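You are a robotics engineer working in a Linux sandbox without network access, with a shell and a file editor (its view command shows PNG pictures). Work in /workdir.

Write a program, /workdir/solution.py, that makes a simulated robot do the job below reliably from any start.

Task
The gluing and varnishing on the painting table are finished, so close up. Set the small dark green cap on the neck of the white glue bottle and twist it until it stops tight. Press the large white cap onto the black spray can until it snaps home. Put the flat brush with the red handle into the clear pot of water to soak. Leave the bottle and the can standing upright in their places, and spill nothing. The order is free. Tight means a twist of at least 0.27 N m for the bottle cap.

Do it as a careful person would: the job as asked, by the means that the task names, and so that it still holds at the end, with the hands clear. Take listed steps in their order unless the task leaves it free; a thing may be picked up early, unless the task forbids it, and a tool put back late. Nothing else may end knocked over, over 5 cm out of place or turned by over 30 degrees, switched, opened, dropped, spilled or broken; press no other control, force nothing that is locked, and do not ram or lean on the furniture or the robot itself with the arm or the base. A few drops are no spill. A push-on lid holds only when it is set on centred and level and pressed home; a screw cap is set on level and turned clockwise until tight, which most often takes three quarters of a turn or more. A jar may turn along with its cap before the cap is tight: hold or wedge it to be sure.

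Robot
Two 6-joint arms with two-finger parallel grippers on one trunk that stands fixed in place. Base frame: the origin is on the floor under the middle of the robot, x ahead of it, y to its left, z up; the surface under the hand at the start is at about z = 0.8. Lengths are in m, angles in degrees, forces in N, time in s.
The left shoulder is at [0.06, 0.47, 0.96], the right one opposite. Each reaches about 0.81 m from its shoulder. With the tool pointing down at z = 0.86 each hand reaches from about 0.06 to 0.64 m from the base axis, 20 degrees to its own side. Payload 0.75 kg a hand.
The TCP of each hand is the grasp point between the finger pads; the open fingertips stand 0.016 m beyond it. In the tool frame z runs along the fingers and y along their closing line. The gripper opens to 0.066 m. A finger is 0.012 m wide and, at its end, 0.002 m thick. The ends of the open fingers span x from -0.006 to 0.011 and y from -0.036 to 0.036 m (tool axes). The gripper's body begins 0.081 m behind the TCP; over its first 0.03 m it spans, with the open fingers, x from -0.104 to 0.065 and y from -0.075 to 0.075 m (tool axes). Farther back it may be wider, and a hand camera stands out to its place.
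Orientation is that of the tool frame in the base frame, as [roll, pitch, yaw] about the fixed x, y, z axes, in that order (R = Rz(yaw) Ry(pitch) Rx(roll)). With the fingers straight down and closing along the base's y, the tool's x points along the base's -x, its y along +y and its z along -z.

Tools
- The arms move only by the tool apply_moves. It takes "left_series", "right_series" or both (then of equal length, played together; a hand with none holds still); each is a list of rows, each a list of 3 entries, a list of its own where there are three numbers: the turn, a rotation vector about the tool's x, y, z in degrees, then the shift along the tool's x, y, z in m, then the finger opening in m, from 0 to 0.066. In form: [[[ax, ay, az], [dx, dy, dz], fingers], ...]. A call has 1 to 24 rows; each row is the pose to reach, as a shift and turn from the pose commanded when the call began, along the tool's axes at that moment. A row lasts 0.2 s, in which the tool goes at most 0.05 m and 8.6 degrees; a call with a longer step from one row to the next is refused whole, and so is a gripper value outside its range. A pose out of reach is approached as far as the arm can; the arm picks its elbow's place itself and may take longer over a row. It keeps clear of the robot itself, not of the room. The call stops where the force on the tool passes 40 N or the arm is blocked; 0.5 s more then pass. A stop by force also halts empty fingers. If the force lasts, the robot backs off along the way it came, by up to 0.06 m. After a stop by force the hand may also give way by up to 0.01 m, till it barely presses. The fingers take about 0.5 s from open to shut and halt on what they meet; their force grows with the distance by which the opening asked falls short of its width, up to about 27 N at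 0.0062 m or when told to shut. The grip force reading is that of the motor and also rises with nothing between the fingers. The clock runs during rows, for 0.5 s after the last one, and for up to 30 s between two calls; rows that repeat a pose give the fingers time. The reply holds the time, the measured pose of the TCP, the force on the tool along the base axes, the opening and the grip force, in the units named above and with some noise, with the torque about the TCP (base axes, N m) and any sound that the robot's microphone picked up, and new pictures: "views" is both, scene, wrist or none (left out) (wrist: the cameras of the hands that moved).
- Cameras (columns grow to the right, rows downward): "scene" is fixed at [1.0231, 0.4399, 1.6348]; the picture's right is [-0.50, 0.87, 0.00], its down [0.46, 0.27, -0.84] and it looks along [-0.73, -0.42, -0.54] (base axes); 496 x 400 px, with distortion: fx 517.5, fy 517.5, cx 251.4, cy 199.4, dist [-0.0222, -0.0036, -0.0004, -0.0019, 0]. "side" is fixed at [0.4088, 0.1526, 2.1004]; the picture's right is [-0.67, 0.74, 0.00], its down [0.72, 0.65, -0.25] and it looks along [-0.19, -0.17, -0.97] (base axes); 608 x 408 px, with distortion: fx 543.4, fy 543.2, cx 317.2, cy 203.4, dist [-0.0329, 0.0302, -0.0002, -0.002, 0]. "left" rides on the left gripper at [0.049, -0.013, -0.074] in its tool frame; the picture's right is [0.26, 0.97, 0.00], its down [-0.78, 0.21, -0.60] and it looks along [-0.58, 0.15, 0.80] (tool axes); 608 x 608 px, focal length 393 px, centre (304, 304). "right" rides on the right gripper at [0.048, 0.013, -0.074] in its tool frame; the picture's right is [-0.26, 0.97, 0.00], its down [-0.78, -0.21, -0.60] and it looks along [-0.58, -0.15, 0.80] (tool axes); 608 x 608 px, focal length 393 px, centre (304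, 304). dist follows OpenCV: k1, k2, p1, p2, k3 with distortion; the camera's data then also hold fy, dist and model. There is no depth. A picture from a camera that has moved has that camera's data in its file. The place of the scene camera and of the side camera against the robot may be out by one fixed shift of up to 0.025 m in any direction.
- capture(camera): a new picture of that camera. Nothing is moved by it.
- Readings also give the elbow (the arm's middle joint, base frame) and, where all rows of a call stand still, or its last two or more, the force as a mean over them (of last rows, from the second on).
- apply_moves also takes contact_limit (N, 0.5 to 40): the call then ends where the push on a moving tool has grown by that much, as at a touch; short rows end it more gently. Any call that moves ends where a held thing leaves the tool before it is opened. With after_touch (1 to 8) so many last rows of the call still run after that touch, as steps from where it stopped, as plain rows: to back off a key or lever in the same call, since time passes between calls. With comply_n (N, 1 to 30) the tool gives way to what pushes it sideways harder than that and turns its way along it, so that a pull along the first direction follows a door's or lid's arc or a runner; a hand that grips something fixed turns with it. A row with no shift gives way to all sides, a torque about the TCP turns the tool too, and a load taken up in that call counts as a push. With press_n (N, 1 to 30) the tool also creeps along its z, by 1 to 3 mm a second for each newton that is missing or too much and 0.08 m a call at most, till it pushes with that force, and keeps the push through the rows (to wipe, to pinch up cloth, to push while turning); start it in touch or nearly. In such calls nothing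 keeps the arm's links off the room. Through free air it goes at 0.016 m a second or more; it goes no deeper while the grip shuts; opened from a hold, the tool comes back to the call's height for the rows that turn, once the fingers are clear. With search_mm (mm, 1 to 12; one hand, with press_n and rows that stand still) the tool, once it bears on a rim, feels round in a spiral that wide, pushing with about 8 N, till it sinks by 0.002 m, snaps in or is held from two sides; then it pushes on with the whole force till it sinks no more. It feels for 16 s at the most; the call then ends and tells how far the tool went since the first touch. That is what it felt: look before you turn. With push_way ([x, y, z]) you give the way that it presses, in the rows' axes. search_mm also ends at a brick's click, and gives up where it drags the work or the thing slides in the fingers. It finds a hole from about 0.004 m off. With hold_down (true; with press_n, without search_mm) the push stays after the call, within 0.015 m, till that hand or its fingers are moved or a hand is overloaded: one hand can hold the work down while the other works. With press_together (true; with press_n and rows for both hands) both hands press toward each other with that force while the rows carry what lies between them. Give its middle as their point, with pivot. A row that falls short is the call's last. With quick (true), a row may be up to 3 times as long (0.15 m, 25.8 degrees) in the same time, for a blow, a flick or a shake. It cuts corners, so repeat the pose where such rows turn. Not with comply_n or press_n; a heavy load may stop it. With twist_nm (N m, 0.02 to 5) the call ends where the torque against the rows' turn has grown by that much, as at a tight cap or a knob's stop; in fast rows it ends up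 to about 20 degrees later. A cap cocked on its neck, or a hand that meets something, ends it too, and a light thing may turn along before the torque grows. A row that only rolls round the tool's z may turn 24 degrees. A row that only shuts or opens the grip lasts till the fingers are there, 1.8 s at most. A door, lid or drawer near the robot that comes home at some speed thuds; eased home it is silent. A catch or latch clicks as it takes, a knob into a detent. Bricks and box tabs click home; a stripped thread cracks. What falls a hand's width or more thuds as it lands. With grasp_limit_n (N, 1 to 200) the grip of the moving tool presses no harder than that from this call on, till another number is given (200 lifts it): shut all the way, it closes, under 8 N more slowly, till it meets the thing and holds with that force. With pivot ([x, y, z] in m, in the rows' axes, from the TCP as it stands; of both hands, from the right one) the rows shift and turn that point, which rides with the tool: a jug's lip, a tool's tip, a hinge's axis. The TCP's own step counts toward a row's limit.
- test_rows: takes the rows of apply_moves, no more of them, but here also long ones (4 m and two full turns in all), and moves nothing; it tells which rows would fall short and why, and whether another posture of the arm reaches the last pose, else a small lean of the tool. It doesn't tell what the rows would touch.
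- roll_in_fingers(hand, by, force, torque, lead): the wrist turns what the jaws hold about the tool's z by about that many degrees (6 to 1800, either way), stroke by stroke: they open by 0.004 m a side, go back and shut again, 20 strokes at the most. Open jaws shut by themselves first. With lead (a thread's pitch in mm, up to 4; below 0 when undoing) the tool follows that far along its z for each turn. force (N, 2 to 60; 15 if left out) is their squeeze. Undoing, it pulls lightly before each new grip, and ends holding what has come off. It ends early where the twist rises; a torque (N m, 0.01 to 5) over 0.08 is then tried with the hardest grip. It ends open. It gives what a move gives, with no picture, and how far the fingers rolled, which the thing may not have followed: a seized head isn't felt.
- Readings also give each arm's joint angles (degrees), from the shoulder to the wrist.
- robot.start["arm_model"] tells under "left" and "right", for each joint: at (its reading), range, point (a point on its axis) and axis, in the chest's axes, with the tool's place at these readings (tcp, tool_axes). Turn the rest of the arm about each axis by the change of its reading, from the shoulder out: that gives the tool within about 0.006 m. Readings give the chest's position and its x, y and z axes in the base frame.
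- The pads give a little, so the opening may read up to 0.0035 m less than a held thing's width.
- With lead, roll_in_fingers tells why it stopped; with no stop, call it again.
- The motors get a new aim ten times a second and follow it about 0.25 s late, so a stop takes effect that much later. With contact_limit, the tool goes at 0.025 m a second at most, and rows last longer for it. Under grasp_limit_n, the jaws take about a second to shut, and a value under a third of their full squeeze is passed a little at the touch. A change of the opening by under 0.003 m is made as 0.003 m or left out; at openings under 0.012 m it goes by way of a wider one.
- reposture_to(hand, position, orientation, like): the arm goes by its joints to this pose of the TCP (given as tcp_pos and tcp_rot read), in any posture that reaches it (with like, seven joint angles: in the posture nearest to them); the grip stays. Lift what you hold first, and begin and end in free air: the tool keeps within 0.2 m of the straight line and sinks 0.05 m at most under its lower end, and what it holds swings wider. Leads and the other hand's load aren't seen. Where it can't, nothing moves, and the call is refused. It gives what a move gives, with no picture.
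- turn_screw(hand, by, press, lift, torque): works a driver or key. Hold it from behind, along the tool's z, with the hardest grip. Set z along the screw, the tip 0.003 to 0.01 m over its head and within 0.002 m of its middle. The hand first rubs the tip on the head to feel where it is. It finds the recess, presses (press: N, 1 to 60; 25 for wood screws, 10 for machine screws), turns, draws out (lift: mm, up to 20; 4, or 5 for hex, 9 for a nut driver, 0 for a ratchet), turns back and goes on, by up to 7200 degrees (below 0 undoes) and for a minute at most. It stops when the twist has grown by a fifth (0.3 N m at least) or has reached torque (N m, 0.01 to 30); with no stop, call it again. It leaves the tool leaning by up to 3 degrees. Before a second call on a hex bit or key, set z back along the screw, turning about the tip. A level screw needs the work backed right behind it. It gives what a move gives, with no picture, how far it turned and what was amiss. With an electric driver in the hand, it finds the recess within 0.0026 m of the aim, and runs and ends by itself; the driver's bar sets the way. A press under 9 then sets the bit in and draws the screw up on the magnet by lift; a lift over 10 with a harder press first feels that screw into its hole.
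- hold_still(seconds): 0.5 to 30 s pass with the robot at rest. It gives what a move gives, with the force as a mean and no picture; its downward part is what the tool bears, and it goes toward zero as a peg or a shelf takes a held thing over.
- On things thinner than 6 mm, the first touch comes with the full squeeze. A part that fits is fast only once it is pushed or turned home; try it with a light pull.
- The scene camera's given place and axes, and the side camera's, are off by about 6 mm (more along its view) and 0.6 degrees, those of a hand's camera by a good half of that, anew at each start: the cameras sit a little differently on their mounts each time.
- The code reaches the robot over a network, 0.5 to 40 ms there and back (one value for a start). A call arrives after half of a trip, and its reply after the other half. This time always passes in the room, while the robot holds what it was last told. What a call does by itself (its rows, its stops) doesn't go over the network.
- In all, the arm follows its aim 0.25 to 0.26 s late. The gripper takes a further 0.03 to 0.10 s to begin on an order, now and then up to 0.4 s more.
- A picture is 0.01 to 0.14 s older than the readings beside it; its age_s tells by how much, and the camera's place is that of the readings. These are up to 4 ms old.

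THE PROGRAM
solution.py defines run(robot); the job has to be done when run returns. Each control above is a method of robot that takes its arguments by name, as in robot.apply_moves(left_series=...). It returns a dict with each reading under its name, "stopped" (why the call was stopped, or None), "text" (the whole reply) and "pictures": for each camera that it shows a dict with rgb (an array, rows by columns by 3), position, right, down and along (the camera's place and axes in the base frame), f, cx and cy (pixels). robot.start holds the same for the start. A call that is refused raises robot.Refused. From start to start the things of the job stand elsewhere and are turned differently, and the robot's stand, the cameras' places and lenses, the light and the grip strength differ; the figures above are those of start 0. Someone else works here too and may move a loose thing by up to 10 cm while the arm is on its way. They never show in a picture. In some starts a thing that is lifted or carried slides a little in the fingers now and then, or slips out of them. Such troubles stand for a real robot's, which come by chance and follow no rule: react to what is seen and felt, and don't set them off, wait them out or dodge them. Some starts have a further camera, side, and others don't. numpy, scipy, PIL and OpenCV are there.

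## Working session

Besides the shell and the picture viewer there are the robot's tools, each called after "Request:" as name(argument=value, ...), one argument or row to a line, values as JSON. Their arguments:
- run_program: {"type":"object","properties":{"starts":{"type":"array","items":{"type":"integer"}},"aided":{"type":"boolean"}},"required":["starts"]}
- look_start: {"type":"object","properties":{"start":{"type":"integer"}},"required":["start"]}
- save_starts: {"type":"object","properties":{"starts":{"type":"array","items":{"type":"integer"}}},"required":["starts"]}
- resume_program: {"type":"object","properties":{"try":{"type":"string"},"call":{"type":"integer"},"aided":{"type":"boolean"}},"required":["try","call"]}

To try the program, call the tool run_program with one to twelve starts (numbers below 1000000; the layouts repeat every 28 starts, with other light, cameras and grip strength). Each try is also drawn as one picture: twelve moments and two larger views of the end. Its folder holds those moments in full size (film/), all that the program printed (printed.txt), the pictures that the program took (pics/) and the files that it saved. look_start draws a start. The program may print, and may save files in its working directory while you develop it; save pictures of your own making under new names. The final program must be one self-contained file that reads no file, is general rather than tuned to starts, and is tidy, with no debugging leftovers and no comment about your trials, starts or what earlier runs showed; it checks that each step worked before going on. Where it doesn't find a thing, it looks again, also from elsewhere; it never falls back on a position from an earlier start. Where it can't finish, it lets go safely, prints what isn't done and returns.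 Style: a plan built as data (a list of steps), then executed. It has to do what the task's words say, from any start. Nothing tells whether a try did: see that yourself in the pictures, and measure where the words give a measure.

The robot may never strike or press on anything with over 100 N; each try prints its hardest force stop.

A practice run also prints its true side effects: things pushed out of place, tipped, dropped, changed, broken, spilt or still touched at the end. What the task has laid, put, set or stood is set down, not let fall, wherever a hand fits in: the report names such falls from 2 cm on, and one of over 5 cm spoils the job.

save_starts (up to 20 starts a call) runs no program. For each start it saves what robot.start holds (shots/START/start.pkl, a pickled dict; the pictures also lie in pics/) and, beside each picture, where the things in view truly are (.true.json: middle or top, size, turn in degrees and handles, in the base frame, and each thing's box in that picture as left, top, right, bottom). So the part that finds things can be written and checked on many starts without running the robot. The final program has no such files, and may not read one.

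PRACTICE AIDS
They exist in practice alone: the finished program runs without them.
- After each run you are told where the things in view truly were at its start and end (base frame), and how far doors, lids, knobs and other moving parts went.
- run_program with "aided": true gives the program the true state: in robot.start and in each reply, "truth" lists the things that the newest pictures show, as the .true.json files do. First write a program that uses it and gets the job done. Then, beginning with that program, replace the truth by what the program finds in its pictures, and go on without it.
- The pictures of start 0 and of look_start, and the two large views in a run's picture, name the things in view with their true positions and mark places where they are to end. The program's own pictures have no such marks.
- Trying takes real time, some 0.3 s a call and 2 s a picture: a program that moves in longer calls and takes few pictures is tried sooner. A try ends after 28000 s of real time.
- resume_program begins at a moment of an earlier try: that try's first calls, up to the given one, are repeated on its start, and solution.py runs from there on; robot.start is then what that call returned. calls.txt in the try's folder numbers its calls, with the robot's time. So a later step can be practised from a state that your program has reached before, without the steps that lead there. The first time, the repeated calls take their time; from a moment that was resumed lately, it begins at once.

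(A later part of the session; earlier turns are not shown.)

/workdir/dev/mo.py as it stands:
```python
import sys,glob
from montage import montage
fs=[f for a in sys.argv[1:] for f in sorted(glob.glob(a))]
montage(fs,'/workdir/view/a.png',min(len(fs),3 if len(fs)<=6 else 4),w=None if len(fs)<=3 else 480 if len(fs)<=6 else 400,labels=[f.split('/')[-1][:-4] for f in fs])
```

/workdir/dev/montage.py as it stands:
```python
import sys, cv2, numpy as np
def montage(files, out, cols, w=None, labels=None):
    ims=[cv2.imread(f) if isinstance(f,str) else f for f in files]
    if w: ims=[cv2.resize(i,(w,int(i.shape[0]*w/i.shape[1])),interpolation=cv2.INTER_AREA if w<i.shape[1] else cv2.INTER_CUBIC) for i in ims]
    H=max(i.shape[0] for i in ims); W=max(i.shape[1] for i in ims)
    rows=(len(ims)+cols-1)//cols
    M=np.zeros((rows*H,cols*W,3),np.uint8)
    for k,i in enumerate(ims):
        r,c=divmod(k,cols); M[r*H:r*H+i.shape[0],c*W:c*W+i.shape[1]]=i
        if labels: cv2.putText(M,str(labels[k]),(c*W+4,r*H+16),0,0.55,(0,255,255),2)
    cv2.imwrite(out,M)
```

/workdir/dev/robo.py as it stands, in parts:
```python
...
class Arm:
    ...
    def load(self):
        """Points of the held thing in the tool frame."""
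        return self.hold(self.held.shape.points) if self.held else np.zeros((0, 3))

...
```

View /workdir/runs/026_start10/film.png

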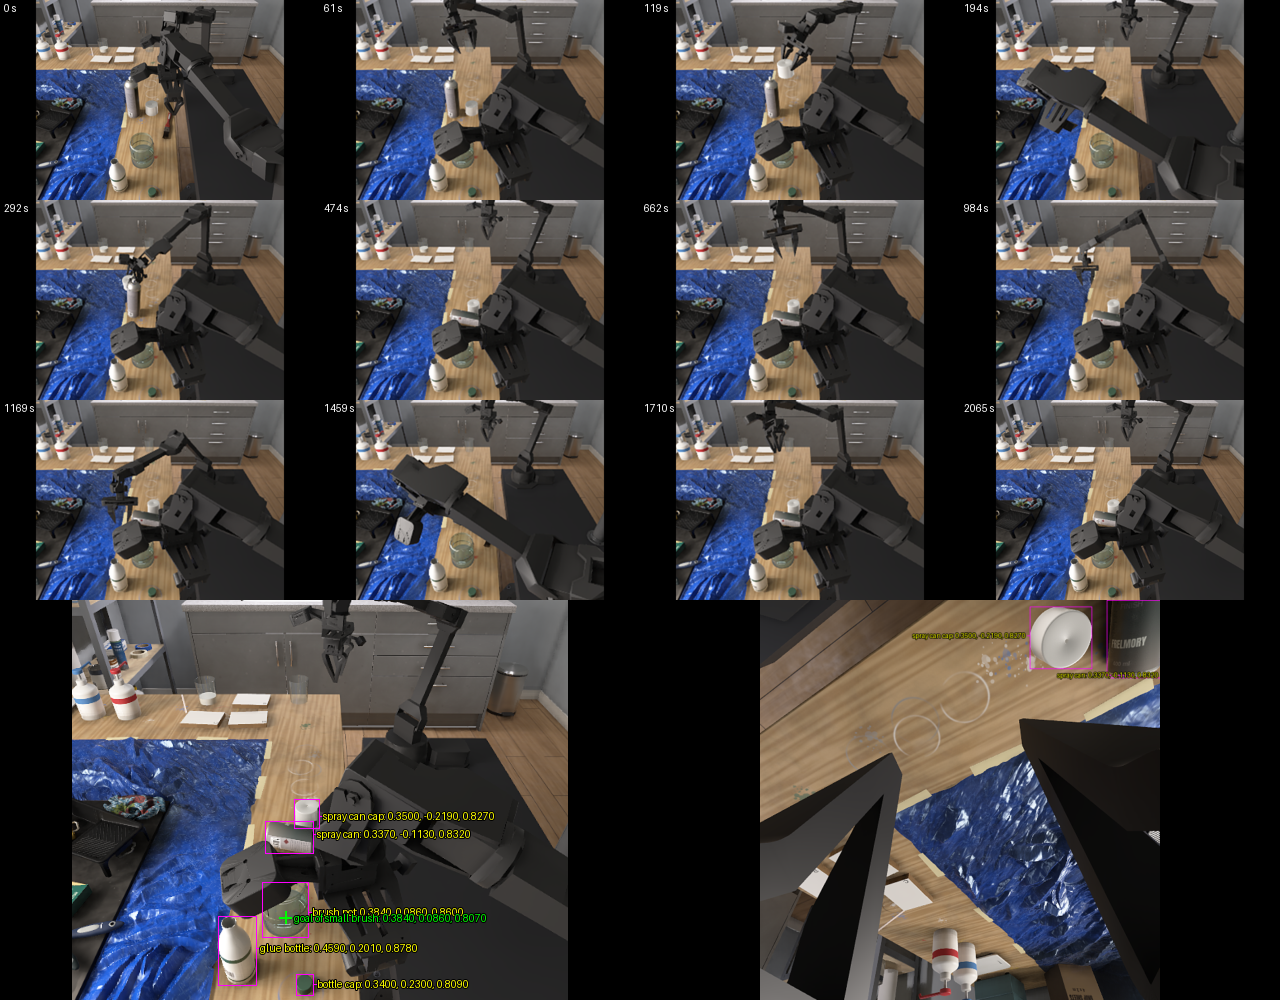

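```bash
cd /workdir/runs/026_start10 && python /workdir/dev/mo.py 'ov/035*' 'ov/039*' 'ov/050*' 'ov/053*' 'ov/055_h*' 'ov/058*' 'ov/077*' 'ov/133*' 'ov/137*'; cd ../026_start19;  grep -v 'stops so far' dev.txt | cut -c1-210 | grep -v 'locate.* \(14\|7\) True' | grep -v ' reach ' | sed -n 1,130p
```

```text
  0 ===== survey 0.0
 33 locate bottle 16 True sup 0.7 p [0.4829, 0.026, 0.7995] moved None err [-1.1, 5.0]
 33 locate bottle cap 16 True sup 0.8 p [0.3873, 0.1335, 0.7997] moved None err [-2.7, 3.5]
 33 locate can 16 True sup 0.58 p [0.3875, -0.2148, 0.7996] moved None err [0.5, 6.2]
 33 locate can cap 16 True sup 0.62 p [0.4111, -0.3048, 0.8002] moved None err [1.1, 5.2]
 33 locate pot 16 True sup 0.48 p [0.4716, -0.0915, 0.8008] moved None err [-0.4, 5.5]
 33 locate brush 16 True sup 0.6 p [0.3137, -0.0626, 0.8002] moved None err [0.7, 5.4]
 33 ===== take_can_cap 64.4
 36 locate can cap 1 True sup 0.84 p [0.4127, -0.3041, 0.8004] moved [1.6, 0.7, 0.2] err [2.7, 5.9]
 39 locate can cap 1 True sup 0.64 p [0.4132, -0.3037, 0.8019] moved [0.5, 0.4, 1.5] err [3.2, 6.3]
 47 jaws right 0.0 -> 0.0644 at [0.4147, -0.3008, 0.8453]
 50 hold can cap sup 0.3 p [18.8, -2.5, 36.5] change [-5.7, -1.4, 0.5] [1.2, 2.5, -0.7] w 0.0644 truth ([0.421, -0.299, 0.856], -91.0, 1)
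 50 !!!!! Trouble('the can cap does not sit properly in the jaws')
 50 ===== make_safe 103.4
 51 hold can cap sup 0.3 p [17.9, -2.2, 37.3] change [-6.7, -1.1, 1.3] [1.0, 1.9, -0.6] w 0.0644 truth ([0.421, -0.299, 0.856], -91.0, 1)
 56 jaws right 0.066 -> 0.066 at [0.4148, -0.3033, 0.8427]
 58 jaws right 0.066 -> 0.066 at [0.4001, -0.3189, 0.8759]
 93 ===== take_can_cap 182.1
 96 locate can cap 1 True sup 0.86 p [0.4231, -0.2954, 0.8005] moved [1.5, 0.5, 0.5] err [3.1, 5.6]
 99 locate can cap 1 True sup 0.49 p [0.4235, -0.2946, 0.8016] moved [0.4, 0.8, 1.1] err [3.5, 6.4]
108 jaws right 0.0 -> 0.0643 at [0.4267, -0.2917, 0.8449]
110 hold can cap sup 0.81 p [23.2, -0.1, 38.4] change [-2.1, -1.3, 3.0] [-0.4, 1.1, 0.1] w 0.0643 truth ([0.426, -0.299, 0.852], -95.0, 0)
110 ===== press_can_cap 215.9
113 hold can cap sup 0.79 p [23.0, -0.1, 38.3] change [-0.1, -0.0, -0.1] [0.1, -0.2, -0.1] w 0.0639 truth ([0.385, -0.375, 1.1], -115.0, 2)
113 locate can 1 True sup 0.66 p [0.3883, -0.215, 0.7999] moved [0.8, -0.1, -0.1] err [1.3, 6.0]
117 hold can cap sup 0.75 p [22.9, -0.0, 37.6] change [-0.2, 0.1, -0.7] [-0.0, -0.7, 0.0] w 0.0639 truth ([0.388, -0.222, 1.073], -115.0, 2)
117 presence can  0.0 ([0.387, -0.221, 0.905], 23.0, 0)
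119 hold can cap sup 0.76 p [23.1, -0.1, 38.3] change [0.2, -0.0, 0.7] [-0.1, 0.5, 0.1] w 0.0639 truth ([0.388, -0.372, 1.103], -115.0, 2)
119 locate can 1 True sup 0.67 p [0.3881, -0.2151, 0.7997] moved [-0.3, -0.0, -0.2] err [1.1, 5.9]
122 hold can cap sup 0.81 p [23.0, -0.1, 37.6] change [-0.1, 0.0, -0.7] [0.2, -0.3, -0.1] w 0.0639 truth ([0.387, -0.22, 1.071], -115.0, 2)
122 presence can  0.0 ([0.387, -0.221, 0.905], 23.0, 0)
128 press (8, 10) {} z 1.0321 F [8.6, 6.0, 12.8] Mz -0.03 q6 1
129 press (14, 10) {} z 1.0317 F [6.3, 3.0, 20.9] Mz -0.05 q6 1
130 press (20, 10) {} z 1.0312 F [6.1, 5.6, 27.3] Mz -0.08 q6 2
131 press (26, 10) {} z 1.0303 F [7.3, 5.1, 34.8] Mz -0.06 q6 3
131 !!!!! Trouble('the can cap did not snap home')
131 ===== make_safe 251.5
140 hold can cap sup 0.85 p [28.3, 0.2, 39.0] change [5.4, 0.2, 1.3] [-0.2, 7.5, 0.1] w 0.0639 truth ([0.421, -0.313, 0.86], -100.0, 8)
145 jaws right 0.066 -> 0.066 at [0.4199, -0.2935, 0.8465]
147 jaws right 0.066 -> 0.066 at [0.4049, -0.3123, 0.8803]
185 ===== take_can_cap 353.4
188 locate can cap 1 True sup 0.78 p [0.4211, -0.2923, 0.8009] moved [1.9, 0.4, 0.2] err [2.1, 5.7]
194 locate can cap 1 True sup 0.45 p [0.4213, -0.2916, 0.8012] moved [0.2, 0.7, 0.3] err [2.3, 6.4]
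200 jaws right 0.0 -> 0.0639 at [0.4228, -0.2888, 0.8441]
202 hold can cap sup 0.88 p [24.7, -0.1, 36.7] change [0.3, 0.0, 1.2] [-0.2, 1.1, 0.1] w 0.0639 truth ([0.42, -0.299, 0.853], -98.0, 0)
202 ===== press_can_cap 388.4
205 hold can cap sup 0.77 p [24.6, -0.1, 35.3] change [-0.1, -0.0, -1.4] [0.1, 0.9, -0.0] w 0.0639 truth ([0.359, -0.371, 1.108], -116.0, 1)
205 locate can 1 True sup 0.74 p [0.387, -0.2182, 0.7996] moved [0.9, 0.1, -0.1] err [1.0, 5.8]
209 hold can cap sup 0.74 p [24.6, -0.1, 35.3] change [0.0, -0.0, 0.0] [-0.0, -0.0, 0.0] w 0.0639 truth ([0.386, -0.223, 1.071], -117.0, 3)
209 presence can  0.0 ([0.386, -0.224, 0.905], 25.0, 0)
211 hold can cap sup 0.73 p [24.8, -0.2, 36.4] change [0.2, -0.0, 1.1] [0.1, -0.4, -0.0] w 0.0639 truth ([0.358, -0.377, 1.103], -117.0, 2)
211 locate can 1 True sup 0.78 p [0.3871, -0.2174, 0.7991] moved [0.1, 0.7, -0.5] err [1.1, 6.6]
214 hold can cap sup 0.79 p [24.7, -0.1, 36.2] change [-0.0, 0.1, -0.2] [-0.0, -0.3, 0.0] w 0.0639 truth ([0.388, -0.223, 1.07], -117.0, 2)
214 presence can  0.0 ([0.386, -0.224, 0.905], 25.0, 0)
220 press (8, 10) {} z 1.0325 F [5.2, 4.8, 13.6] Mz -0.05 q6 1
221    >> apply_moves ['heard: snap']
221 press (14, 10) {} z 1.0315 F [4.7, 3.9, 20.1] Mz -0.04 q6 1
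222 press (1, 5) {} z 1.0316 F [-4.0, -2.7, 3.6] Mz 0.01 q6 1
223 jaws right 0.066 -> 0.066 at [0.3868, -0.2183, 1.0254]
225 presence can capped 0.61 ([0.385, -0.224, 0.905], 25.0, 0)
225 presence can  0.26 ([0.385, -0.224, 0.905], 25.0, 0)
225 ===== park 423.5
226 ===== take_brush 427.2
227 jaws right 0.048 -> 0.0479 at [0.278, -0.3483, 1.159]
230 locate brush 1 True sup 0.7 p [0.3141, -0.0609, 0.7985] moved [0.2, 1.3, -1.4] err [1.1, 7.1]
233 locate brush 1 True sup 0.83 p [0.3134, -0.0624, 0.8014] moved [-0.7, -1.6, 3.0] err [0.4, 5.6]
240 jaws right 0.0 -> 0.0155 at [0.3239, 0.0059, 0.8143]
244 hold brush sup 0.89 p [64.0, 1.2, 31.0] change [-1.7, 1.1, 6.0] [0.0, -5.8, 0.8] w 0.0155 truth ([0.313, -0.066, 0.838], -100.0, 9)
244 ===== dip_brush 460.5
245    >> apply_moves ['stopped in row 10 (right hand): the held thing left the tool; the commanded pose is now the measured one']
245 !!!!! Trouble('the right arm was stopped: stopped in row 10 (right hand): the held thing left the tool; the commanded pose is now the measured one')
245 brush fit 0.8861 [0.3132, -0.0606, 0.8372] ([0.314, -0.038, 0.805], -100.0, 0)
245 ===== make_safe 464.0
246 jaws right 0.048 -> 0.0479 at [0.3497, -0.0168, 0.9664]
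280 ===== take_brush 535.3
281 jaws left 0.048 -> 0.0479 at [0.2707, 0.3488, 1.1585]
284 locate brush 1 True sup 0.71 p [0.3144, -0.0335, 0.8004] moved [-0.0, -1.3, 0.0] err [0.4, 4.5]
289 locate brush 1 True sup 0.72 p [0.3147, -0.0336, 0.8007] moved [0.2, -0.1, 0.3] err [0.7, 4.4]
296 jaws left 0.0 -> 0.0151 at [0.3254, 0.0282, 0.8149]
299 hold brush sup 0.78 p [-63.0, -1.3, 14.2] change [-0.3, -0.5, -0.0] [-0.2, 1.4, 0.7] w 0.0151 truth ([0.315, -0.038, 0.846], -101.0, 0)
299 ===== dip_brush 576.0
299 !!!!! Trouble('the left hand has no room to work')
299 brush fit 0.7812 [0.3155, -0.0335, 0.8416] ([0.315, -0.038, 0.846], -101.0, 0)
299 ===== make_safe 576.0
300 hold brush sup 0.77 p [-63.2, -1.2, 14.4] change [-0.2, 0.0, 0.2] [-0.2, -0.1, 0.0] w 0.0151 truth ([0.315, -0.038, 0.847], -101.0, 0)
304 jaws left 0.048 -> 0.0462 at [0.3197, 0.0287, 0.8146]
340 ===== take_brush 652.8
343 locate brush 1 True sup 0.76 p [0.3175, -0.0341, 0.8002] moved [0.3, -1.2, 0.4] err [0.5, 3.9]
347 locate brush 1 True sup 0.74 p [0.3173, -0.034, 0.8006] moved [-0.2, 0.1, 0.4] err [0.3, 4.0]
354 jaws left 0.0 -> 0.0151 at [0.3278, 0.0279, 0.8171]
357 hold brush sup 0.78 p [-63.1, -0.5, 15.8] change [-0.2, -1.2, -0.6] [-0.2, 1.4, 0.4] w 0.0151 truth ([0.316, -0.038, 0.846], -101.0, 1)
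357 ===== dip_brush 690.3
357 !!!!! Trouble('the left hand has no room to work')
357 brush fit 0.7755 [0.3168, -0.0338, 0.8419] ([0.316, -0.038, 0.846], -101.0, 1)
357 ===== make_safe 690.3
358 hold brush sup 0.77 p [-62.8, -0.5, 15.3] change [0.2, -0.1, -0.5] [-0.2, 0.7, -0.1] w 0.0151 truth ([0.317, -0.038, 0.846], -101.0, 1)
362 jaws left 0.048 -> 0.0462 at [0.3231, 0.0284, 0.815]
401 ===== take_brush 772.9
404 locate brush 1 True sup 0.69 p [0.3191, -0.0365, 0.8003] moved [0.2, -2.0, 0.4] err [0.1, 3.5]
408 locate brush 1 True sup 0.75 p [0.3189, -0.0359, 0.8002] moved [-0.2, 0.6, -0.1] err [-0.1, 4.1]
416 jaws left 0.0 -> 0.0153 at [0.3309, 0.0246, 0.815]
419 hold brush sup 0.81 p [-61.5, -0.7, 13.5] change [0.3, -0.0, -0.9] [-0.3, 1.5, 0.6] w 0.0153 truth ([0.319, -0.039, 0.847], -102.0, 0)
419 ===== dip_brush 812.5
422 hold brush sup 0.76 p [-61.5, -0.7, 13.2] change [0.0, -0.0, -0.2] [-0.1, 0.1, -0.1] w 0.0153 truth ([0.497, -0.092, 1.069], 142.0, 70)
422 locate pot 1 True sup 0.74 p [0.474, -0.0909, 0.8022] moved [2.1, 0.5, 2.0] err [2.0, 6.1]
425 hold brush sup 0.75 p [-61.5, -0.7, 13.3] change [-0.0, 0.0, 0.0] [-0.1, -0.2, 0.0] w 0.0153 truth ([0.501, -0.118, 1.029], 140.0, 69)
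425 presence pot  0.63 ([0.472, -0.097, 0.86], -148.0, 0)
434 jaws left 0.048 -> 0.0483 at [0.5003, -0.1117, 0.963]
436 !!!!! Trouble('the brush does not stand in the pot')
436 brush fit 0.2626 [0.4932, -0.1103, 0.9032] ([0.481, -0.106, 0.887], 134.0, 58)
436 ===== make_safe 841.3
440 ===== park 855.6
440 ===== bring_bottle 855.6
442 locate bottle 1 True sup 0.57 p [0.4813, 0.0265, 0.8029] moved [-1.9, 0.3, 3.5] err [-2.7, 5.5]
445 locate bottle 1 True sup 0.57 p [0.4836, 0.0252, 0.7999] moved [2.3, -1.3, -2.9] err [-0.4, 4.2]
450 jaws left 0.0 -> 0.0235 at [0.4834, 0.0259, 0.9569]
455 hold bottle sup 0.67 p [63.9, -0.7, 144.8] change [-0.1, -0.0, 1.4] [0.1, -0.3, -0.1] w 0.0235 truth ([0.483, 0.023, 0.893], -132.0, 1)
467 hold bottle sup 0.67 p [59.4, -0.5, 143.1] change [-4.4, 0.2, -1.7] [-0.2, -2.5, 0.1] w 0.0235 truth ([0.384, 0.023, 0.894], -132.0, 1)
471 jaws left 0.048 -> 0.0485 at [0.3878, 0.0219, 0.9573]
473 locate bottle 1 True sup 0.74 p [0.3836, 0.0267, 0.7989] moved [0.4, 0.5, -1.0] err [-0.4, 2.7]
473 ===== take_bottle_cap 893.4
475 locate bottle cap 1 True sup 0.79 p [0.3881, 0.1322, 0.7984] moved [0.8, -1.2, -0.5] err [-1.9, 2.2]
478 locate bottle cap 1 True sup 0.77 p [0.3879, 0.1328, 0.7974] moved [-0.2, 0.6, -1.0] err [-2.1, 2.8]
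486 jaws left 0.0 -> 0.0282 at [0.3869, 0.1328, 0.8153]
489 hold bottle cap sup 0.87 p [-1.9, 0.2, 16.9] change [-1.1, -0.7, -1.0] [0.0, -0.3, 0.0] w 0.0282 truth ([0.39, 0.13, 0.834], -90.0, 0)
489 ===== set_bottle_cap 909.3
491 hold bottle cap sup 0.85 p [-1.9, 0.2, 17.1] change [-0.0, 0.0, 0.1] [0.2, 0.1, -0.0] w 0.0282 truth ([0.311, 0.078, 1.016], -98.0, 0)
491 locate bottle 1 True sup 0.86 p [0.3838, 0.0262, 0.7979] moved [0.2, -0.5, -1.1] err [-0.2, 2.2]
494 hold bottle cap sup 0.69 p [-1.7, -0.0, 16.7] change [0.2, -0.2, -0.3] [0.2, 0.2, 0.0] w 0.0282 truth ([0.384, 0.024, 0.98], -98.0, 1)
494 presence bottle  0.87 ([0.384, 0.024, 0.878], -131.0, 0)
```

View /workdir/view/a.png

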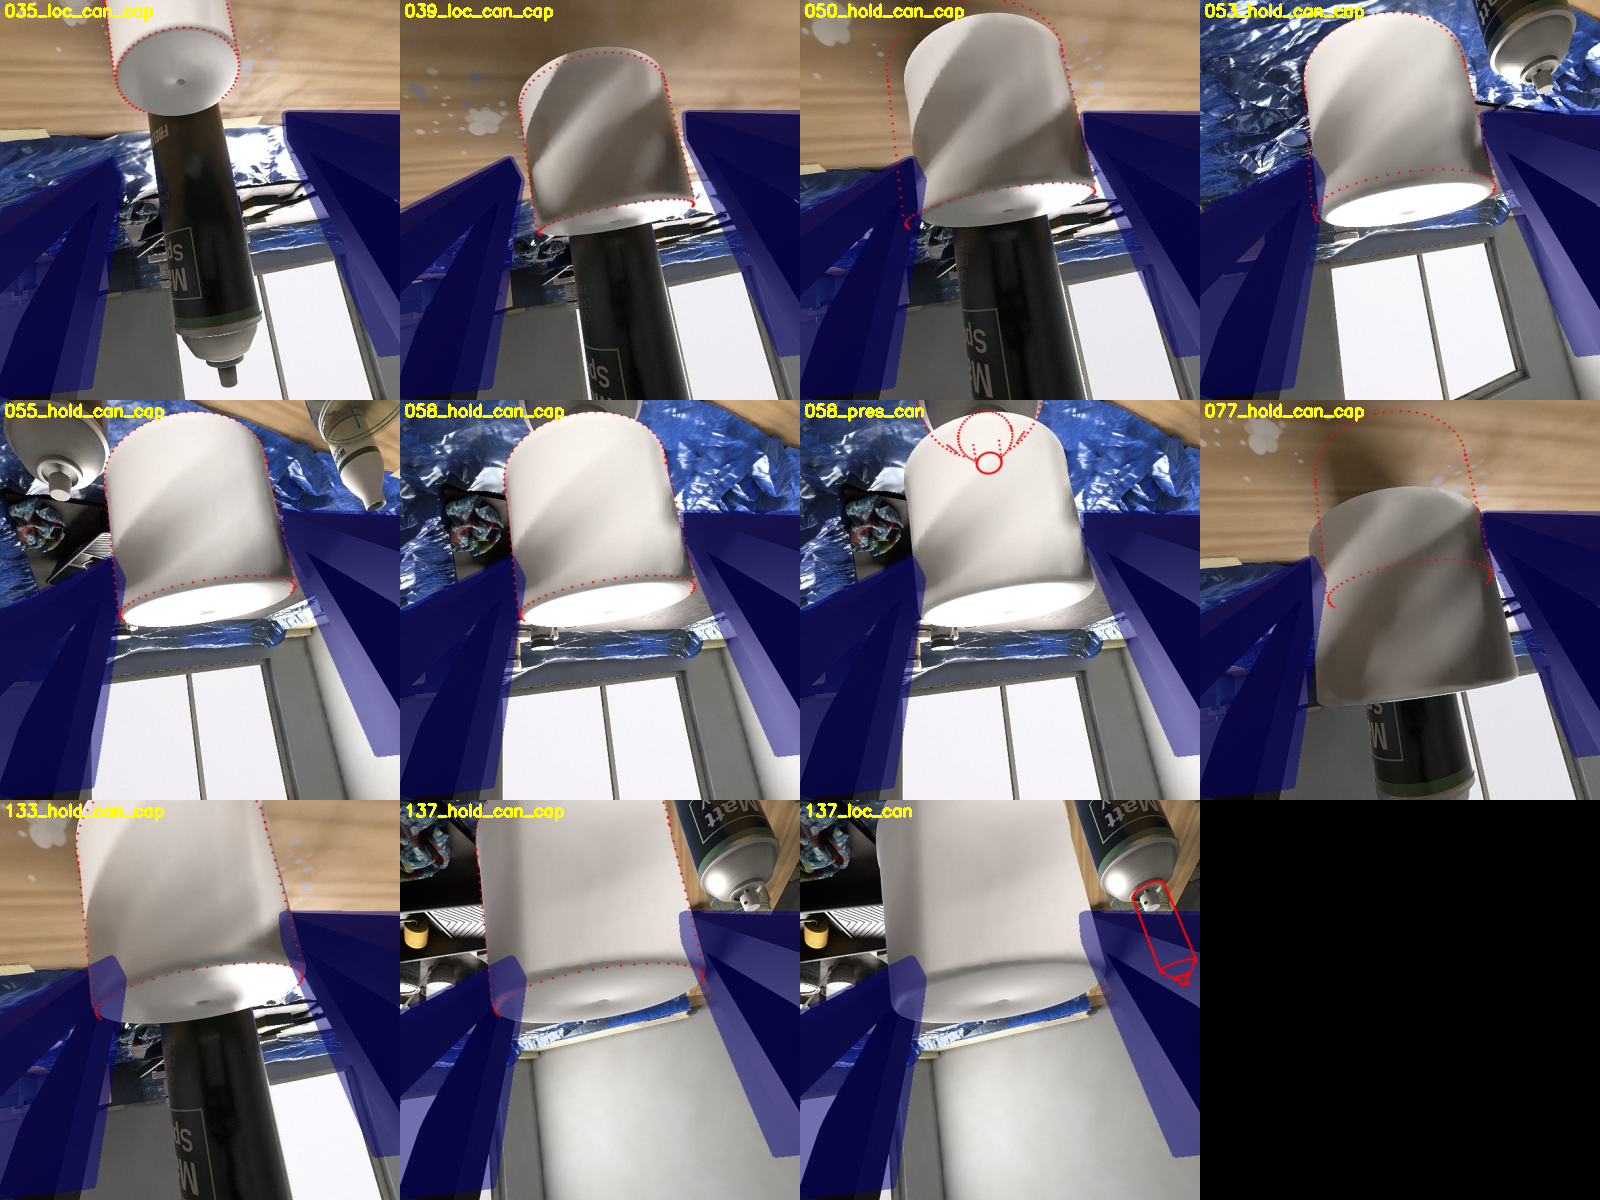

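```bash
cd /workdir/runs/026_start19;  grep -v 'stops so far' dev.txt | cut -c1-200 | grep -v 'locate.* \(14\|7\) True' | grep -v ' reach ' | grep -v 'press (5, 4' | sed -n '131,215p'; echo; cd ../026_start24; grep -v 'stops so far' dev.txt | cut -c1-200 | grep -v 'locate.* \(14\|7\) True' | grep -v ' reach ' | grep -v 'press (5, 4' | sed -n '1,75p'
```

```text
501 press (5, 12) {} z 0.9712 F [14.4, -22.3, 13.9] Mz 0.06 q6 0
502    >> apply_moves ['the left tool went since the first touch: [0.0026, -0.0017, -0.0086]', 'stopped in row 12 (left hand): it sank and bears again, or is held from two sides; the commanded pose is
502 press (5, 12) {'search_mm': 4} z 0.9626 F [-2.0, 1.6, -0.1] Mz 0.01 q6 0
503 press (1, 5) {} z 0.9625 F [12.2, -18.9, 12.9] Mz 0.05 q6 0
504 jaws left 0.048 -> 0.0483 at [0.386, 0.0255, 0.9601]
506 presence bottle capped 0.72 ([0.388, 0.022, 0.878], -131.0, 0)
506 presence bottle  0.58 ([0.388, 0.022, 0.878], -131.0, 0)
506 ===== hold_bottle 937.5
507 jaws right 0.066 -> 0.066 at [0.274, -0.3467, 1.153]
509    >> apply_moves ["right hand out of reach, approached as far as the arm can: row 10 (row 10: the arm can't take that pose from this posture; short by 0.012 m and 4.0 degrees)"]
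509 REFUSED apply_moves row 1 steps farther than a row can; nothing moved
509 !!!!! Refused('row 1 steps farther than a row can; nothing moved')
509 ===== make_safe 947.3
543 ===== hold_bottle 1019.4
547 locate bottle 1 True sup 0.61 p [0.3886, 0.0286, 0.7986] moved [1.7, 2.5, -1.6] err [0.6, 6.6]
552 locate bottle 1 True sup 0.73 p [0.3883, 0.028, 0.7982] moved [-0.3, -0.6, -0.4] err [0.3, 6.0]
558 jaws right 0.0 -> 0.0498 at [0.3916, 0.0314, 0.8764]
558 ===== screw_bottle_cap 1058.3
560 locate bottle 1 True sup 0.88 p [0.3864, 0.0241, 0.7981] moved [-1.9, -3.9, -0.1] err [-1.6, 3.1]
564 locate bottle 1 True sup 0.92 p [0.3862, 0.024, 0.7987] moved [-0.2, -0.1, 0.6] err [-1.8, 3.0]
572 jaws left 0.0 -> 0.0284 at [0.3862, 0.0239, 0.9666]
581 jaws left 0.048 -> 0.0478 at [0.385, 0.0249, 0.9535]
589 jaws left 0.0 -> 0.0281 at [0.3858, 0.0241, 0.962]
597 press (5, 3, 4) {} z 0.9567 F [-10.2, 12.7, -0.6] Mz 0.54 q6 -111
597 ===== release_bottle 1110.5
598 jaws left 0.048 -> 0.0476 at [0.3845, 0.0241, 0.9541]
600 jaws right 0.066 -> 0.0658 at [0.3909, 0.0307, 0.8794]
602 locate bottle 1 True sup 0.75 p [0.3856, 0.023, 0.7981] moved [-0.6, -1.0, -0.5] err [-1.4, 3.0]
603    >> apply_moves ["right hand out of reach, approached as far as the arm can: row 22 (row 22: the arm can't take that pose from this posture; short by 0.004 m and 1.0 degrees)"]
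603 REFUSED apply_moves row 1 steps farther than a row can; nothing moved
603 !!!!! Refused('row 1 steps farther than a row can; nothing moved')
603 ===== make_safe 1122.9
604 jaws left 0.066 -> 0.0656 at [0.3845, 0.0267, 0.9751]
641 ===== hold_bottle 1205.4
644 locate bottle 1 True sup 0.69 p [0.3882, 0.0273, 0.7985] moved [2.1, 2.9, -1.3] err [1.2, 7.3]
648 locate bottle 1 True sup 0.65 p [0.3879, 0.0272, 0.7983] moved [-0.3, -0.1, -0.2] err [0.9, 7.2]
653 jaws right 0.0 -> 0.0495 at [0.3918, 0.0319, 0.878]
653 ===== screw_bottle_cap 1238.3
654 jaws left 0.048 -> 0.0476 at [0.2721, 0.3485, 1.1554]
656 locate bottle 1 True sup 0.92 p [0.3863, 0.024, 0.7982] moved [-1.7, -3.2, -0.1] err [-0.7, 3.0]
661 locate bottle 1 True sup 0.89 p [0.3861, 0.0238, 0.7974] moved [-0.2, -0.1, -0.8] err [-1.9, 2.8]
669 jaws left 0.0 -> 0.0286 at [0.3861, 0.0238, 0.9646]
671 press (5, 3, 4) {} z 0.9639 F [4.4, -9.8, 3.2] Mz 0.84 q6 106
671 ===== release_bottle 1261.7
672 jaws left 0.048 -> 0.0476 at [0.3836, 0.023, 0.9596]
674 jaws right 0.066 -> 0.0658 at [0.3929, 0.0324, 0.8779]
676 locate bottle 1 True sup 0.86 p [0.3807, 0.0173, 0.7972] moved [-5.4, -6.6, -0.2] err [-1.3, 3.3]
679 ===== return_bottle 1282.7
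682 locate bottle 1 True sup 0.72 p [0.3819, 0.0154, 0.7968] moved [1.2, -1.9, -0.4] err [-0.1, 1.4]
685 locate bottle 1 True sup 0.68 p [0.3822, 0.0156, 0.7965] moved [0.3, 0.2, -0.3] err [0.2, 1.6]
693 jaws left 0.0 -> 0.0284 at [0.3813, 0.0159, 0.9593]
697 hold bottle sup 0.69 p [67.8, -0.1, 147.4] change [1.7, -0.5, -1.3] [0.0, 0.9, 0.0] w 0.0284 truth ([0.382, 0.013, 0.886], -153.0, 0)
699    >> apply_moves ['stopped in row 7 (left hand): the held thing left the tool; the commanded pose is now the measured one']
699 !!!!! Trouble('the left hand met something')
699 ===== make_safe 1305.9
700 jaws left 0.048 -> 0.0476 at [0.4272, 0.0215, 0.9764]
737 ===== return_bottle 1382.3
739 locate bottle 1 True sup 0.74 p [0.4045, 0.0142, 0.7964] moved [1.4, -2.5, -2.9] err [0.5, 2.2]
742 locate bottle 1 True sup 0.72 p [0.4045, 0.0138, 0.7961] moved [-0.0, -0.4, -0.3] err [0.5, 1.8]
749 jaws left 0.0 -> 0.0281 at [0.4043, 0.0143, 0.9584]
753 hold bottle sup 0.69 p [67.3, -1.2, 146.3] change [1.7, -0.3, -2.1] [0.2, 0.8, -0.1] w 0.0281 truth ([0.405, 0.012, 0.887], -161.0, 1)
761 hold bottle sup 0.54 p [68.4, -5.8, 152.3] change [1.1, -4.6, 6.0] [1.3, -2.6, -0.6] w 0.0282 truth ([0.481, 0.021, 0.879], -164.0, 3)
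767 jaws left 0.048 -> 0.0485 at [0.4881, 0.0271, 0.9471]
769 locate bottle 1 True sup 0.63 p [0.4793, 0.0252, 0.7977] moved [-4.3, -0.1, 1.6] err [-0.7, 4.2]
769 ===== park 1426.4
772 END 1434.4 grip 32.9 32.9

  0 ===== survey 0.0
 33 locate bottle 16 True sup 0.65 p [0.4697, 0.2761, 0.799] moved None err [-0.3, 3.1]
 33 locate bottle cap 16 True sup 0.77 p [0.3386, 0.2812, 0.7992] moved None err [-1.4, 1.2]
 33 locate can 16 True sup 0.56 p [0.4515, -0.1296, 0.7993] moved None err [2.5, 2.4]
 33 locate can cap 16 True sup 0.84 p [0.3622, -0.1589, 0.7998] moved None err [2.2, 1.1]
 33 locate pot 16 True sup 0.58 p [0.375, 0.0137, 0.8008] moved None err [1.0, 1.7]
 33 locate brush 16 True sup 0.59 p [0.2764, 0.1663, 0.7998] moved None err [0.4, -0.7]
 33 ===== take_can_cap 64.9
 36 locate can cap 1 True sup 0.75 p [0.362, -0.157, 0.8011] moved [-0.2, 1.9, 1.3] err [2.0, 3.0]
 43 locate can cap 1 True sup 0.81 p [0.3617, -0.1569, 0.801] moved [-0.3, 0.1, -0.1] err [1.7, 3.1]
 47 jaws right 0.0 -> 0.0644 at [0.3626, -0.1549, 0.8442]
 52 hold can cap sup 0.36 p [18.4, -1.9, 37.2] change [-7.9, -2.5, 2.8] [0.5, -0.4, -0.5] w 0.0644 truth ([0.363, -0.148, 0.853], -87.0, 1)
 52 !!!!! Trouble('the can cap does not sit properly in the jaws')
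 52 ===== make_safe 107.7
 53 hold can cap sup 0.35 p [17.0, -1.5, 39.1] change [-9.2, -2.1, 4.8] [1.0, -0.2, -0.7] w 0.0644 truth ([0.363, -0.149, 0.853], -87.0, 1)
 57 jaws right 0.066 -> 0.066 at [0.3603, -0.1568, 0.8405]
 59 jaws right 0.066 -> 0.066 at [0.3521, -0.1779, 0.8703]
 95 ===== take_can_cap 187.3
 98 locate can cap 1 True sup 0.82 p [0.3616, -0.1427, 0.802] moved [0.1, 2.4, 1.5] err [1.6, 4.3]
104 locate can cap 1 True sup 0.51 p [0.3601, -0.1436, 0.8026] moved [-1.5, -0.9, 0.6] err [0.1, 3.4]
109 jaws right 0.0 -> 0.0642 at [0.362, -0.1427, 0.8461]
111 hold can cap sup 0.66 p [32.8, 0.2, 31.2] change [-1.8, -0.5, 4.7] [-0.4, 2.1, 0.4] w 0.0642 truth ([0.362, -0.144, 0.851], -85.0, 0)
111 ===== press_can_cap 224.9
113 hold can cap sup 0.67 p [33.1, 0.1, 32.2] change [0.3, -0.1, 1.0] [0.2, -0.8, -0.3] w 0.0642 truth ([0.298, -0.107, 1.098], -90.0, 2)
113 locate can 1 True sup 0.77 p [0.4515, -0.129, 0.8012] moved [0.0, 0.4, 1.6] err [2.5, 3.0]
116 hold can cap sup 0.62 p [32.9, 0.2, 31.0] change [-0.2, 0.1, -1.2] [-0.2, 0.6, 0.3] w 0.0642 truth ([0.449, -0.132, 1.072], -91.0, 1)
116 presence can  0.0 ([0.449, -0.132, 0.905], 12.0, 0)
118 hold can cap sup 0.62 p [33.1, 0.1, 32.7] change [0.2, -0.0, 1.7] [0.1, -1.2, -0.1] w 0.0642 truth ([0.301, -0.105, 1.109], -91.0, 3)
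118 locate can 1 True sup 0.77 p [0.4515, -0.129, 0.8013] moved [0.0, -0.0, 0.1] err [2.5, 3.0]
121 hold can cap sup 0.68 p [33.1, 0.4, 30.8] change [0.0, 0.2, -1.9] [-0.2, 1.1, 0.2] w 0.0642 truth ([0.449, -0.133, 1.073], -90.0, 1)
121 presence can  0.0 ([0.449, -0.132, 0.905], 12.0, 0)
126 press (8, 10) {} z 1.0346 F [3.5, 2.2, 12.5] Mz 0.01 q6 4
127 press (14, 10) {} z 1.0333 F [3.3, 1.6, 20.0] Mz -0.02 q6 5
128 press (20, 10) {} z 1.0327 F [2.0, 0.7, 26.3] Mz -0.06 q6 6
129 press (26, 10) {} z 1.0314 F [1.9, 1.3, 33.9] Mz -0.1 q6 7
129 !!!!! Trouble('the can cap did not snap home')
129 ===== make_safe 256.4
138    >> apply_moves ["right hand out of reach, approached as far as the arm can: row 19 (row 19: the arm can't take that pose from this posture; short by 0.008 m and 0.0 degrees)"]
138 REFUSED apply_moves row 1 steps farther than a row can; nothing moved
138 !!!!! Refused('row 1 steps farther than a row can; nothing moved')
174 locate can 14 False sup 0.36 p [0.4514, -0.1297, 0.7992] moved [-0.1, -0.7, -2.1] err [2.4, 2.3]
174 ===== make_safe 343.6
176 hold can cap sup 0.76 p [35.3, 0.1, 23.6] change [2.2, -0.2, -7.2] [0.3, 11.1, -0.4] w 0.0639 truth ([0.355, -0.133, 0.868], -81.0, 11)
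183 jaws right 0.066 -> 0.066 at [0.3542, -0.1497, 0.8387]
185 jaws right 0.066 -> 0.066 at [0.329, -0.1779, 0.8513]
220 ===== take_can_cap 443.2
222 locate can cap 1 True sup 0.77 p [0.3594, -0.1451, 0.8012] moved [0.3, 2.3, 1.2] err [2.4, 3.9]
228 locate can cap 1 True sup 0.7 p [0.3588, -0.1453, 0.8013] moved [-0.6, -0.1, 0.2] err [1.8, 3.7]
236 jaws right 0.0 -> 0.0644 at [0.3596, -0.1417, 0.845]
239 hold can cap sup 0.32 p [21.8, -1.8, 33.5] change [-6.3, -1.4, -0.2] [0.1, -0.2, -0.2] w 0.0644 truth ([0.361, -0.136, 0.854], -82.0, 1)
239 !!!!! Trouble('the can cap does not sit properly in the jaws')
239 ===== make_safe 479.1
240 hold can cap sup 0.36 p [29.9, -3.2, 28.8] change [1.9, -2.7, -4.9] [0.1, 6.7, -0.3] w 0.0644 truth ([0.36, -0.136, 0.855], -82.0, 1)
244 jaws right 0.066 -> 0.066 at [0.3584, -0.1419, 0.8427]
246 jaws right 0.066 -> 0.066 at [0.3493, -0.1654, 0.8724]
248 ===== park 494.9
248 ===== take_brush 494.9
249 jaws left 0.048 -> 0.0481 at [0.2695, 0.3472, 1.1594]
251 locate brush 1 True sup 0.64 p [0.2758, 0.1699, 0.7991] moved [-0.5, 3.6, -0.8] err [-0.2, 2.9]
253 locate brush 1 True sup 0.6 p [0.2761, 0.1709, 0.7988] moved [0.3, 1.0, -0.3] err [0.1, 3.9]
259 jaws left 0.0 -> 0.0159 at [0.2801, 0.124, 0.8162]
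262 hold brush sup 0.76 p [-43.6, -1.1, 14.0] change [3.5, -0.3, -3.1] [-0.1, 1.5, 0.7] w 0.0159 truth ([0.276, 0.167, 0.846], 94.0, 0)
262 ===== dip_brush 519.1
267 hold brush sup 0.71 p [-43.2, -1.1, 13.9] change [0.4, -0.0, -0.1] [0.1, 0.7, -0.2] w 0.0159 truth ([0.4, 0.015, 1.091], 139.0, 69)
267 locate pot 1 True sup 0.73 p [0.3749, 0.0144, 0.8012] moved [-0.1, 0.5, 0.6] err [0.9, 2.4]
270 hold brush sup 0.75 p [-43.4, -1.1, 13.9] change [-0.2, 0.0, 0.0] [-0.0, -0.1, -0.0] w 0.0159 truth ([0.399, -0.012, 1.027], 138.0, 68)
270 presence pot  0.81 ([0.374, 0.012, 0.86], -61.0, 0)
279 jaws left 0.048 -> 0.0478 at [0.3944, -0.003, 0.9469]
281 !!!!! Trouble('the brush does not stand in the pot')
281 brush fit 0.3316 [0.3919, 0.0017, 0.9054] ([0.385, 0.005, 0.887], 143.0, 58)
281 ===== make_safe 558.3
317 ===== take_brush 633.7
319 locate brush 1 False sup 0.34 p [0.2492, 0.4239, 0.7998] moved [-2.7, 276.5, 2.9] err [-135.8, 418.9]
339 locate brush 1 False sup 0.33 p [0.4959, -0.1652, 0.8023] moved [-14.7, -271.4, 6.5] err [110.9, -170.2]
355 !!!!! Trouble('the left hand has no room to work')
```

```bash
cd /workdir/dev && cat > t1.py <<'E'
import pickle,sys,numpy as np
np.set_printoptions(precision=1,suppress=True,linewidth=200)
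for run,ns in (('026_start24',range(134,140)),('026_start19',[507,508,509,510,543,544,545,546,602,603,604])):
    log=pickle.load(open('/workdir/runs/'+run+'/log.pkl','rb'))
    for l in log:
        if l['n'] in ns and 'right_joint angles' in l:
            kw=l['kw']; print(run,l['n'],l['time_s'],np.delete(l['right_joint angles'],2),l['right_tcp_pos'],[ (k,len(v)) for k,v in kw.items() if 'series' in k])
E
python t1.py; grep ' reach ' ../runs/026_start24/dev.txt | sed -n 1,24p | cut -c1-170; cat ../runs/026_start19/printed.txt; ls ../runs/026_start19
```

```text
026_start24 134 263.1 [ 40.5   1.6 107.8  -4.   11.4   5.6] [0.4594, -0.1326, 1.0566] [('right_series', 2)]
026_start24 135 264.6 [ 40.5   0.2 103.2  -2.6  17.8   4.1] [0.46, -0.1324, 1.0869] [('right_series', 5)]
026_start24 136 266.1 [40.3 -0.8 98.5  0.  22.9  1.5] [0.4602, -0.1302, 1.119] [('right_series', 5)]
026_start24 137 266.8 [40.3 -0.8 98.4 -1.4 23.6  2.8] [0.4603, -0.1326, 1.1177] [('right_series', 1)]
026_start24 138 271.5 [ 46.9 -24.2 150.7  -3.1   1.5   6.5] [0.2853, -0.2294, 0.9564] [('right_series', 24)]
026_start24 139 276.4 [ 29.5 -18.1  92.1   3.7 105.7  43.1] [0.2736, -0.335, 1.147] [('right_series', 22)]
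026_start19 507 939.0 [ 31.6 -19.7  92.3  -5.4 106.   42.2] [0.2788, -0.3565, 1.1532] [('right_series', 3)]
026_start19 508 944.5 [ 41.  -40.3 120.9   0.6  71.   23.7] [0.2413, -0.3097, 1.1004] [('right_series', 24)]
026_start19 509 947.3 [ 58.2 -18.4 133.2  24.3   0.9 -16. ] [0.2769, -0.1171, 1.0512] [('right_series', 24)]
026_start19 510 952.3 [ 58.3 -18.3 133.4  24.    0.9 -15.7] [0.2765, -0.1176, 1.0498] [('left_series', 22)]
026_start19 544 1038.5 [ 41.9 -40.9 119.8   0.8  72.1  25.2] [0.2368, -0.3077, 1.1087] [('right_series', 24)]
026_start19 545 1043.9 [ 67.7  18.8 126.4  11.9 -47.5  -9.5] [0.285, -0.0008, 0.9495] [('right_series', 24)]
026_start19 546 1045.4 [ 67.5  27.2 121.7  11.3 -51.3  -9.2] [0.2953, 0.0176, 0.9152] [('right_series', 5)]
026_start19 603 1122.9 [ 57.6 -27.7 137.6   1.7  -1.4   5.9] [0.2665, -0.1451, 1.0879] [('right_series', 24)]
026_start19 604 1124.2 [ 57.5 -27.8 137.5   2.1  -1.2   5.6] [0.2668, -0.1455, 1.0886] [('left_series', 3)]
 40 reach right [0.3551, -0.1841, 0.8845] calls 4 err [0.2, -1.4, 0.6] [0.2, -0.3, 0.7] q [33.0, 7.0, 125.0, 51.0, 30.0, -84.0]
 42 reach right [0.3551, -0.1841, 0.8445] calls 2 err [0.6, -0.2, 0.6] [-0.1, 0.1, -0.2] q [33.0, 13.0, 127.0, 63.0, 26.0, -97.0]
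 44 reach right [0.3549, -0.184, 0.8444] calls 1 err [0.6, -0.0, 0.8] [-0.1, 0.0, 0.4] q [33.0, 13.0, 127.0, 63.0, 26.0, -97.0]
 46 reach right [0.3622, -0.1549, 0.8444] calls 2 err [0.2, -0.2, 0.2] [0.2, 0.3, -0.3] q [37.0, 16.0, 122.0, 58.0, 25.0, -90.0]
 51 reach right [0.3626, -0.1549, 0.8692] calls 4 err [0.8, 0.1, -1.1] [-0.2, 0.4, 0.2] q [37.0, 13.0, 121.0, 49.0, 28.0, -80.0]
 55 reach right [0.3626, -0.1549, 0.8472] calls 2 err [-0.3, 0.4, -0.6] [0.1, -0.3, -0.1] q [37.0, 16.0, 122.0, 58.0, 25.0, -89.0]
101 reach right [0.3423, -0.1636, 0.8859] calls 3 err [-1.1, -1.1, 1.2] [0.0, 0.1, 0.2] q [47.0, 5.0, 138.0, 0.0, -13.0, -0.0]
103 reach right [0.3423, -0.1636, 0.8459] calls 2 err [-0.2, -0.4, 0.3] [0.1, 0.2, -0.0] q [47.0, 13.0, 139.0, 1.0, -22.0, -1.0]
106 reach right [0.3408, -0.1644, 0.8465] calls 2 err [-0.2, 0.5, 0.1] [0.1, -0.4, 0.3] q [48.0, 12.0, 140.0, 2.0, -23.0, -1.0]
108 reach right [0.3612, -0.1424, 0.8465] calls 2 err [0.4, 0.8, 0.2] [-0.3, 0.2, -0.2] q [47.0, 16.0, 134.0, -0.0, -19.0, 0.0]
110 reach right [0.362, -0.1427, 0.8711] calls 1 err [1.5, -0.2, 0.7] [0.1, 0.2, 0.0] q [47.0, 11.0, 133.0, 2.0, -14.0, -1.0]
115 reach right [0.4482, -0.1318, 1.091] calls 2 err [-0.9, 0.1, 0.5] [0.1, -0.0, -0.1] q [41.0, 1.0, 98.0, -1.0, 31.0, 1.0]
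120 reach right [0.4482, -0.1316, 1.0914] calls 2 err [-0.6, -1.1, 0.1] [-0.2, 0.0, -0.1] q [41.0, 1.0, 97.0, -0.0, 32.0, -0.0]
125 reach right [0.4486, -0.1313, 1.0434] calls 4 err [-0.2, -0.6, 0.8] [0.6, -0.4, 0.0] q [42.0, 3.0, 105.0, -4.0, 20.0, 4.0]
134 reach right [0.4524, -0.1264, 1.0614] calls 5 err [-1.8, -0.1, 4.4] [0.2, -0.9, -0.2] q [42.0, 2.0, 108.0, -6.0, 10.0, 5.0]
135 reach right [0.456, -0.1234, 1.0908] calls 1 err [-0.6, -1.0, 0.4] [0.3, 0.4, -0.0] q [42.0, 0.0, 103.0, -4.0, 16.0, 3.0]
137 reach right [0.4571, -0.1237, 1.1211] calls 2 err [-0.7, -1.1, -0.3] [0.1, 0.1, 0.1] q [41.0, -1.0, 98.0, -3.0, 22.0, 2.0]
181 reach right [0.3568, -0.1471, 0.8478] calls 5 err [1.1, -1.0, -1.8] [-0.2, -0.9, 0.0] q [47.0, 20.0, 141.0, 0.0, -45.0, -0.0]
225 reach right [0.3485, -0.1709, 0.8846] calls 3 err [1.5, -0.6, -0.3] [0.1, 0.2, 0.4] q [38.0, 6.0, 127.0, 46.0, 22.0, -68.0]
227 reach right [0.3485, -0.1709, 0.8446] calls 2 err [0.0, 0.3, 0.1] [-0.0, 0.0, 0.1] q [38.0, 12.0, 129.0, 65.0, 18.0, -88.0]
233 reach right [0.3479, -0.171, 0.8448] calls 5 err [0.4, -0.3, 0.6] [0.2, -0.2, 0.1] q [38.0, 12.0, 129.0, 67.0, 17.0, -90.0]
235 reach right [0.3596, -0.1434, 0.8448] calls 2 err [1.0, 0.7, 0.6] [-0.2, 0.3, -0.3] q [41.0, 16.0, 123.0, 57.0, 18.0, -78.0]
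238 reach right [0.3596, -0.1417, 0.87] calls 2 err [0.1, -0.1, -0.3] [0.0, 0.2, 0.0] q [41.0, 12.0, 122.0, 47.0, 20.0, -67.0]
242 reach right [0.3596, -0.1417, 0.848] calls 2 err [-0.5, 1.4, 0.3] [-0.0, -0.2, -0.1] q [41.0, 15.0, 123.0, 58.0, 18.0, -79.0]
Trouble while trying to press the white cap onto the spray can: the can cap does not sit properly in the jaws.
Trouble while trying to press the white cap onto the spray can: the can cap did not snap home.
Trouble while trying to put the brush into the pot: the right arm was stopped: stopped in row 10 (right hand): the held thing left the tool; the commanded pose is now the measured one.
Trouble while trying to put the brush into the pot: the left hand has no room to work.
Trouble while trying to put the brush into the pot: the left hand has no room to work.
Trouble while trying to put the brush into the pot: the brush does not stand in the pot.
Trouble while trying to twist the green cap tight: row 1 steps farther than a row can; nothing moved.
Trouble while trying to twist the green cap tight: row 1 steps farther than a row can; nothing moved.
Trouble while trying to put the glue bottle back in its place: the left hand met something.
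Not done: put the brush into the pot.
calls.txt
ck_000.pkl
ck_033.pkl
ck_050.pkl
ck_093.pkl
ck_110.pkl
ck_131.pkl
ck_185.pkl
ck_202.pkl
ck_225.pkl
ck_226.pkl
ck_244.pkl
ck_245.pkl
ck_280.pkl
ck_299.pkl
ck_340.pkl
ck_357.pkl
ck_401.pkl
ck_419.pkl
ck_436.pkl
ck_440.pkl
ck_473.pkl
ck_489.pkl
ck_506.pkl
ck_509.pkl
ck_543.pkl
ck_558.pkl
ck_597.pkl
ck_603.pkl
ck_641.pkl
ck_653.pkl
ck_671.pkl
ck_679.pkl
ck_699.pkl
ck_737.pkl
ck_769.pkl
dev.txt
film
film.png
log.pkl
ov
pics
printed.txt
solution.py
```

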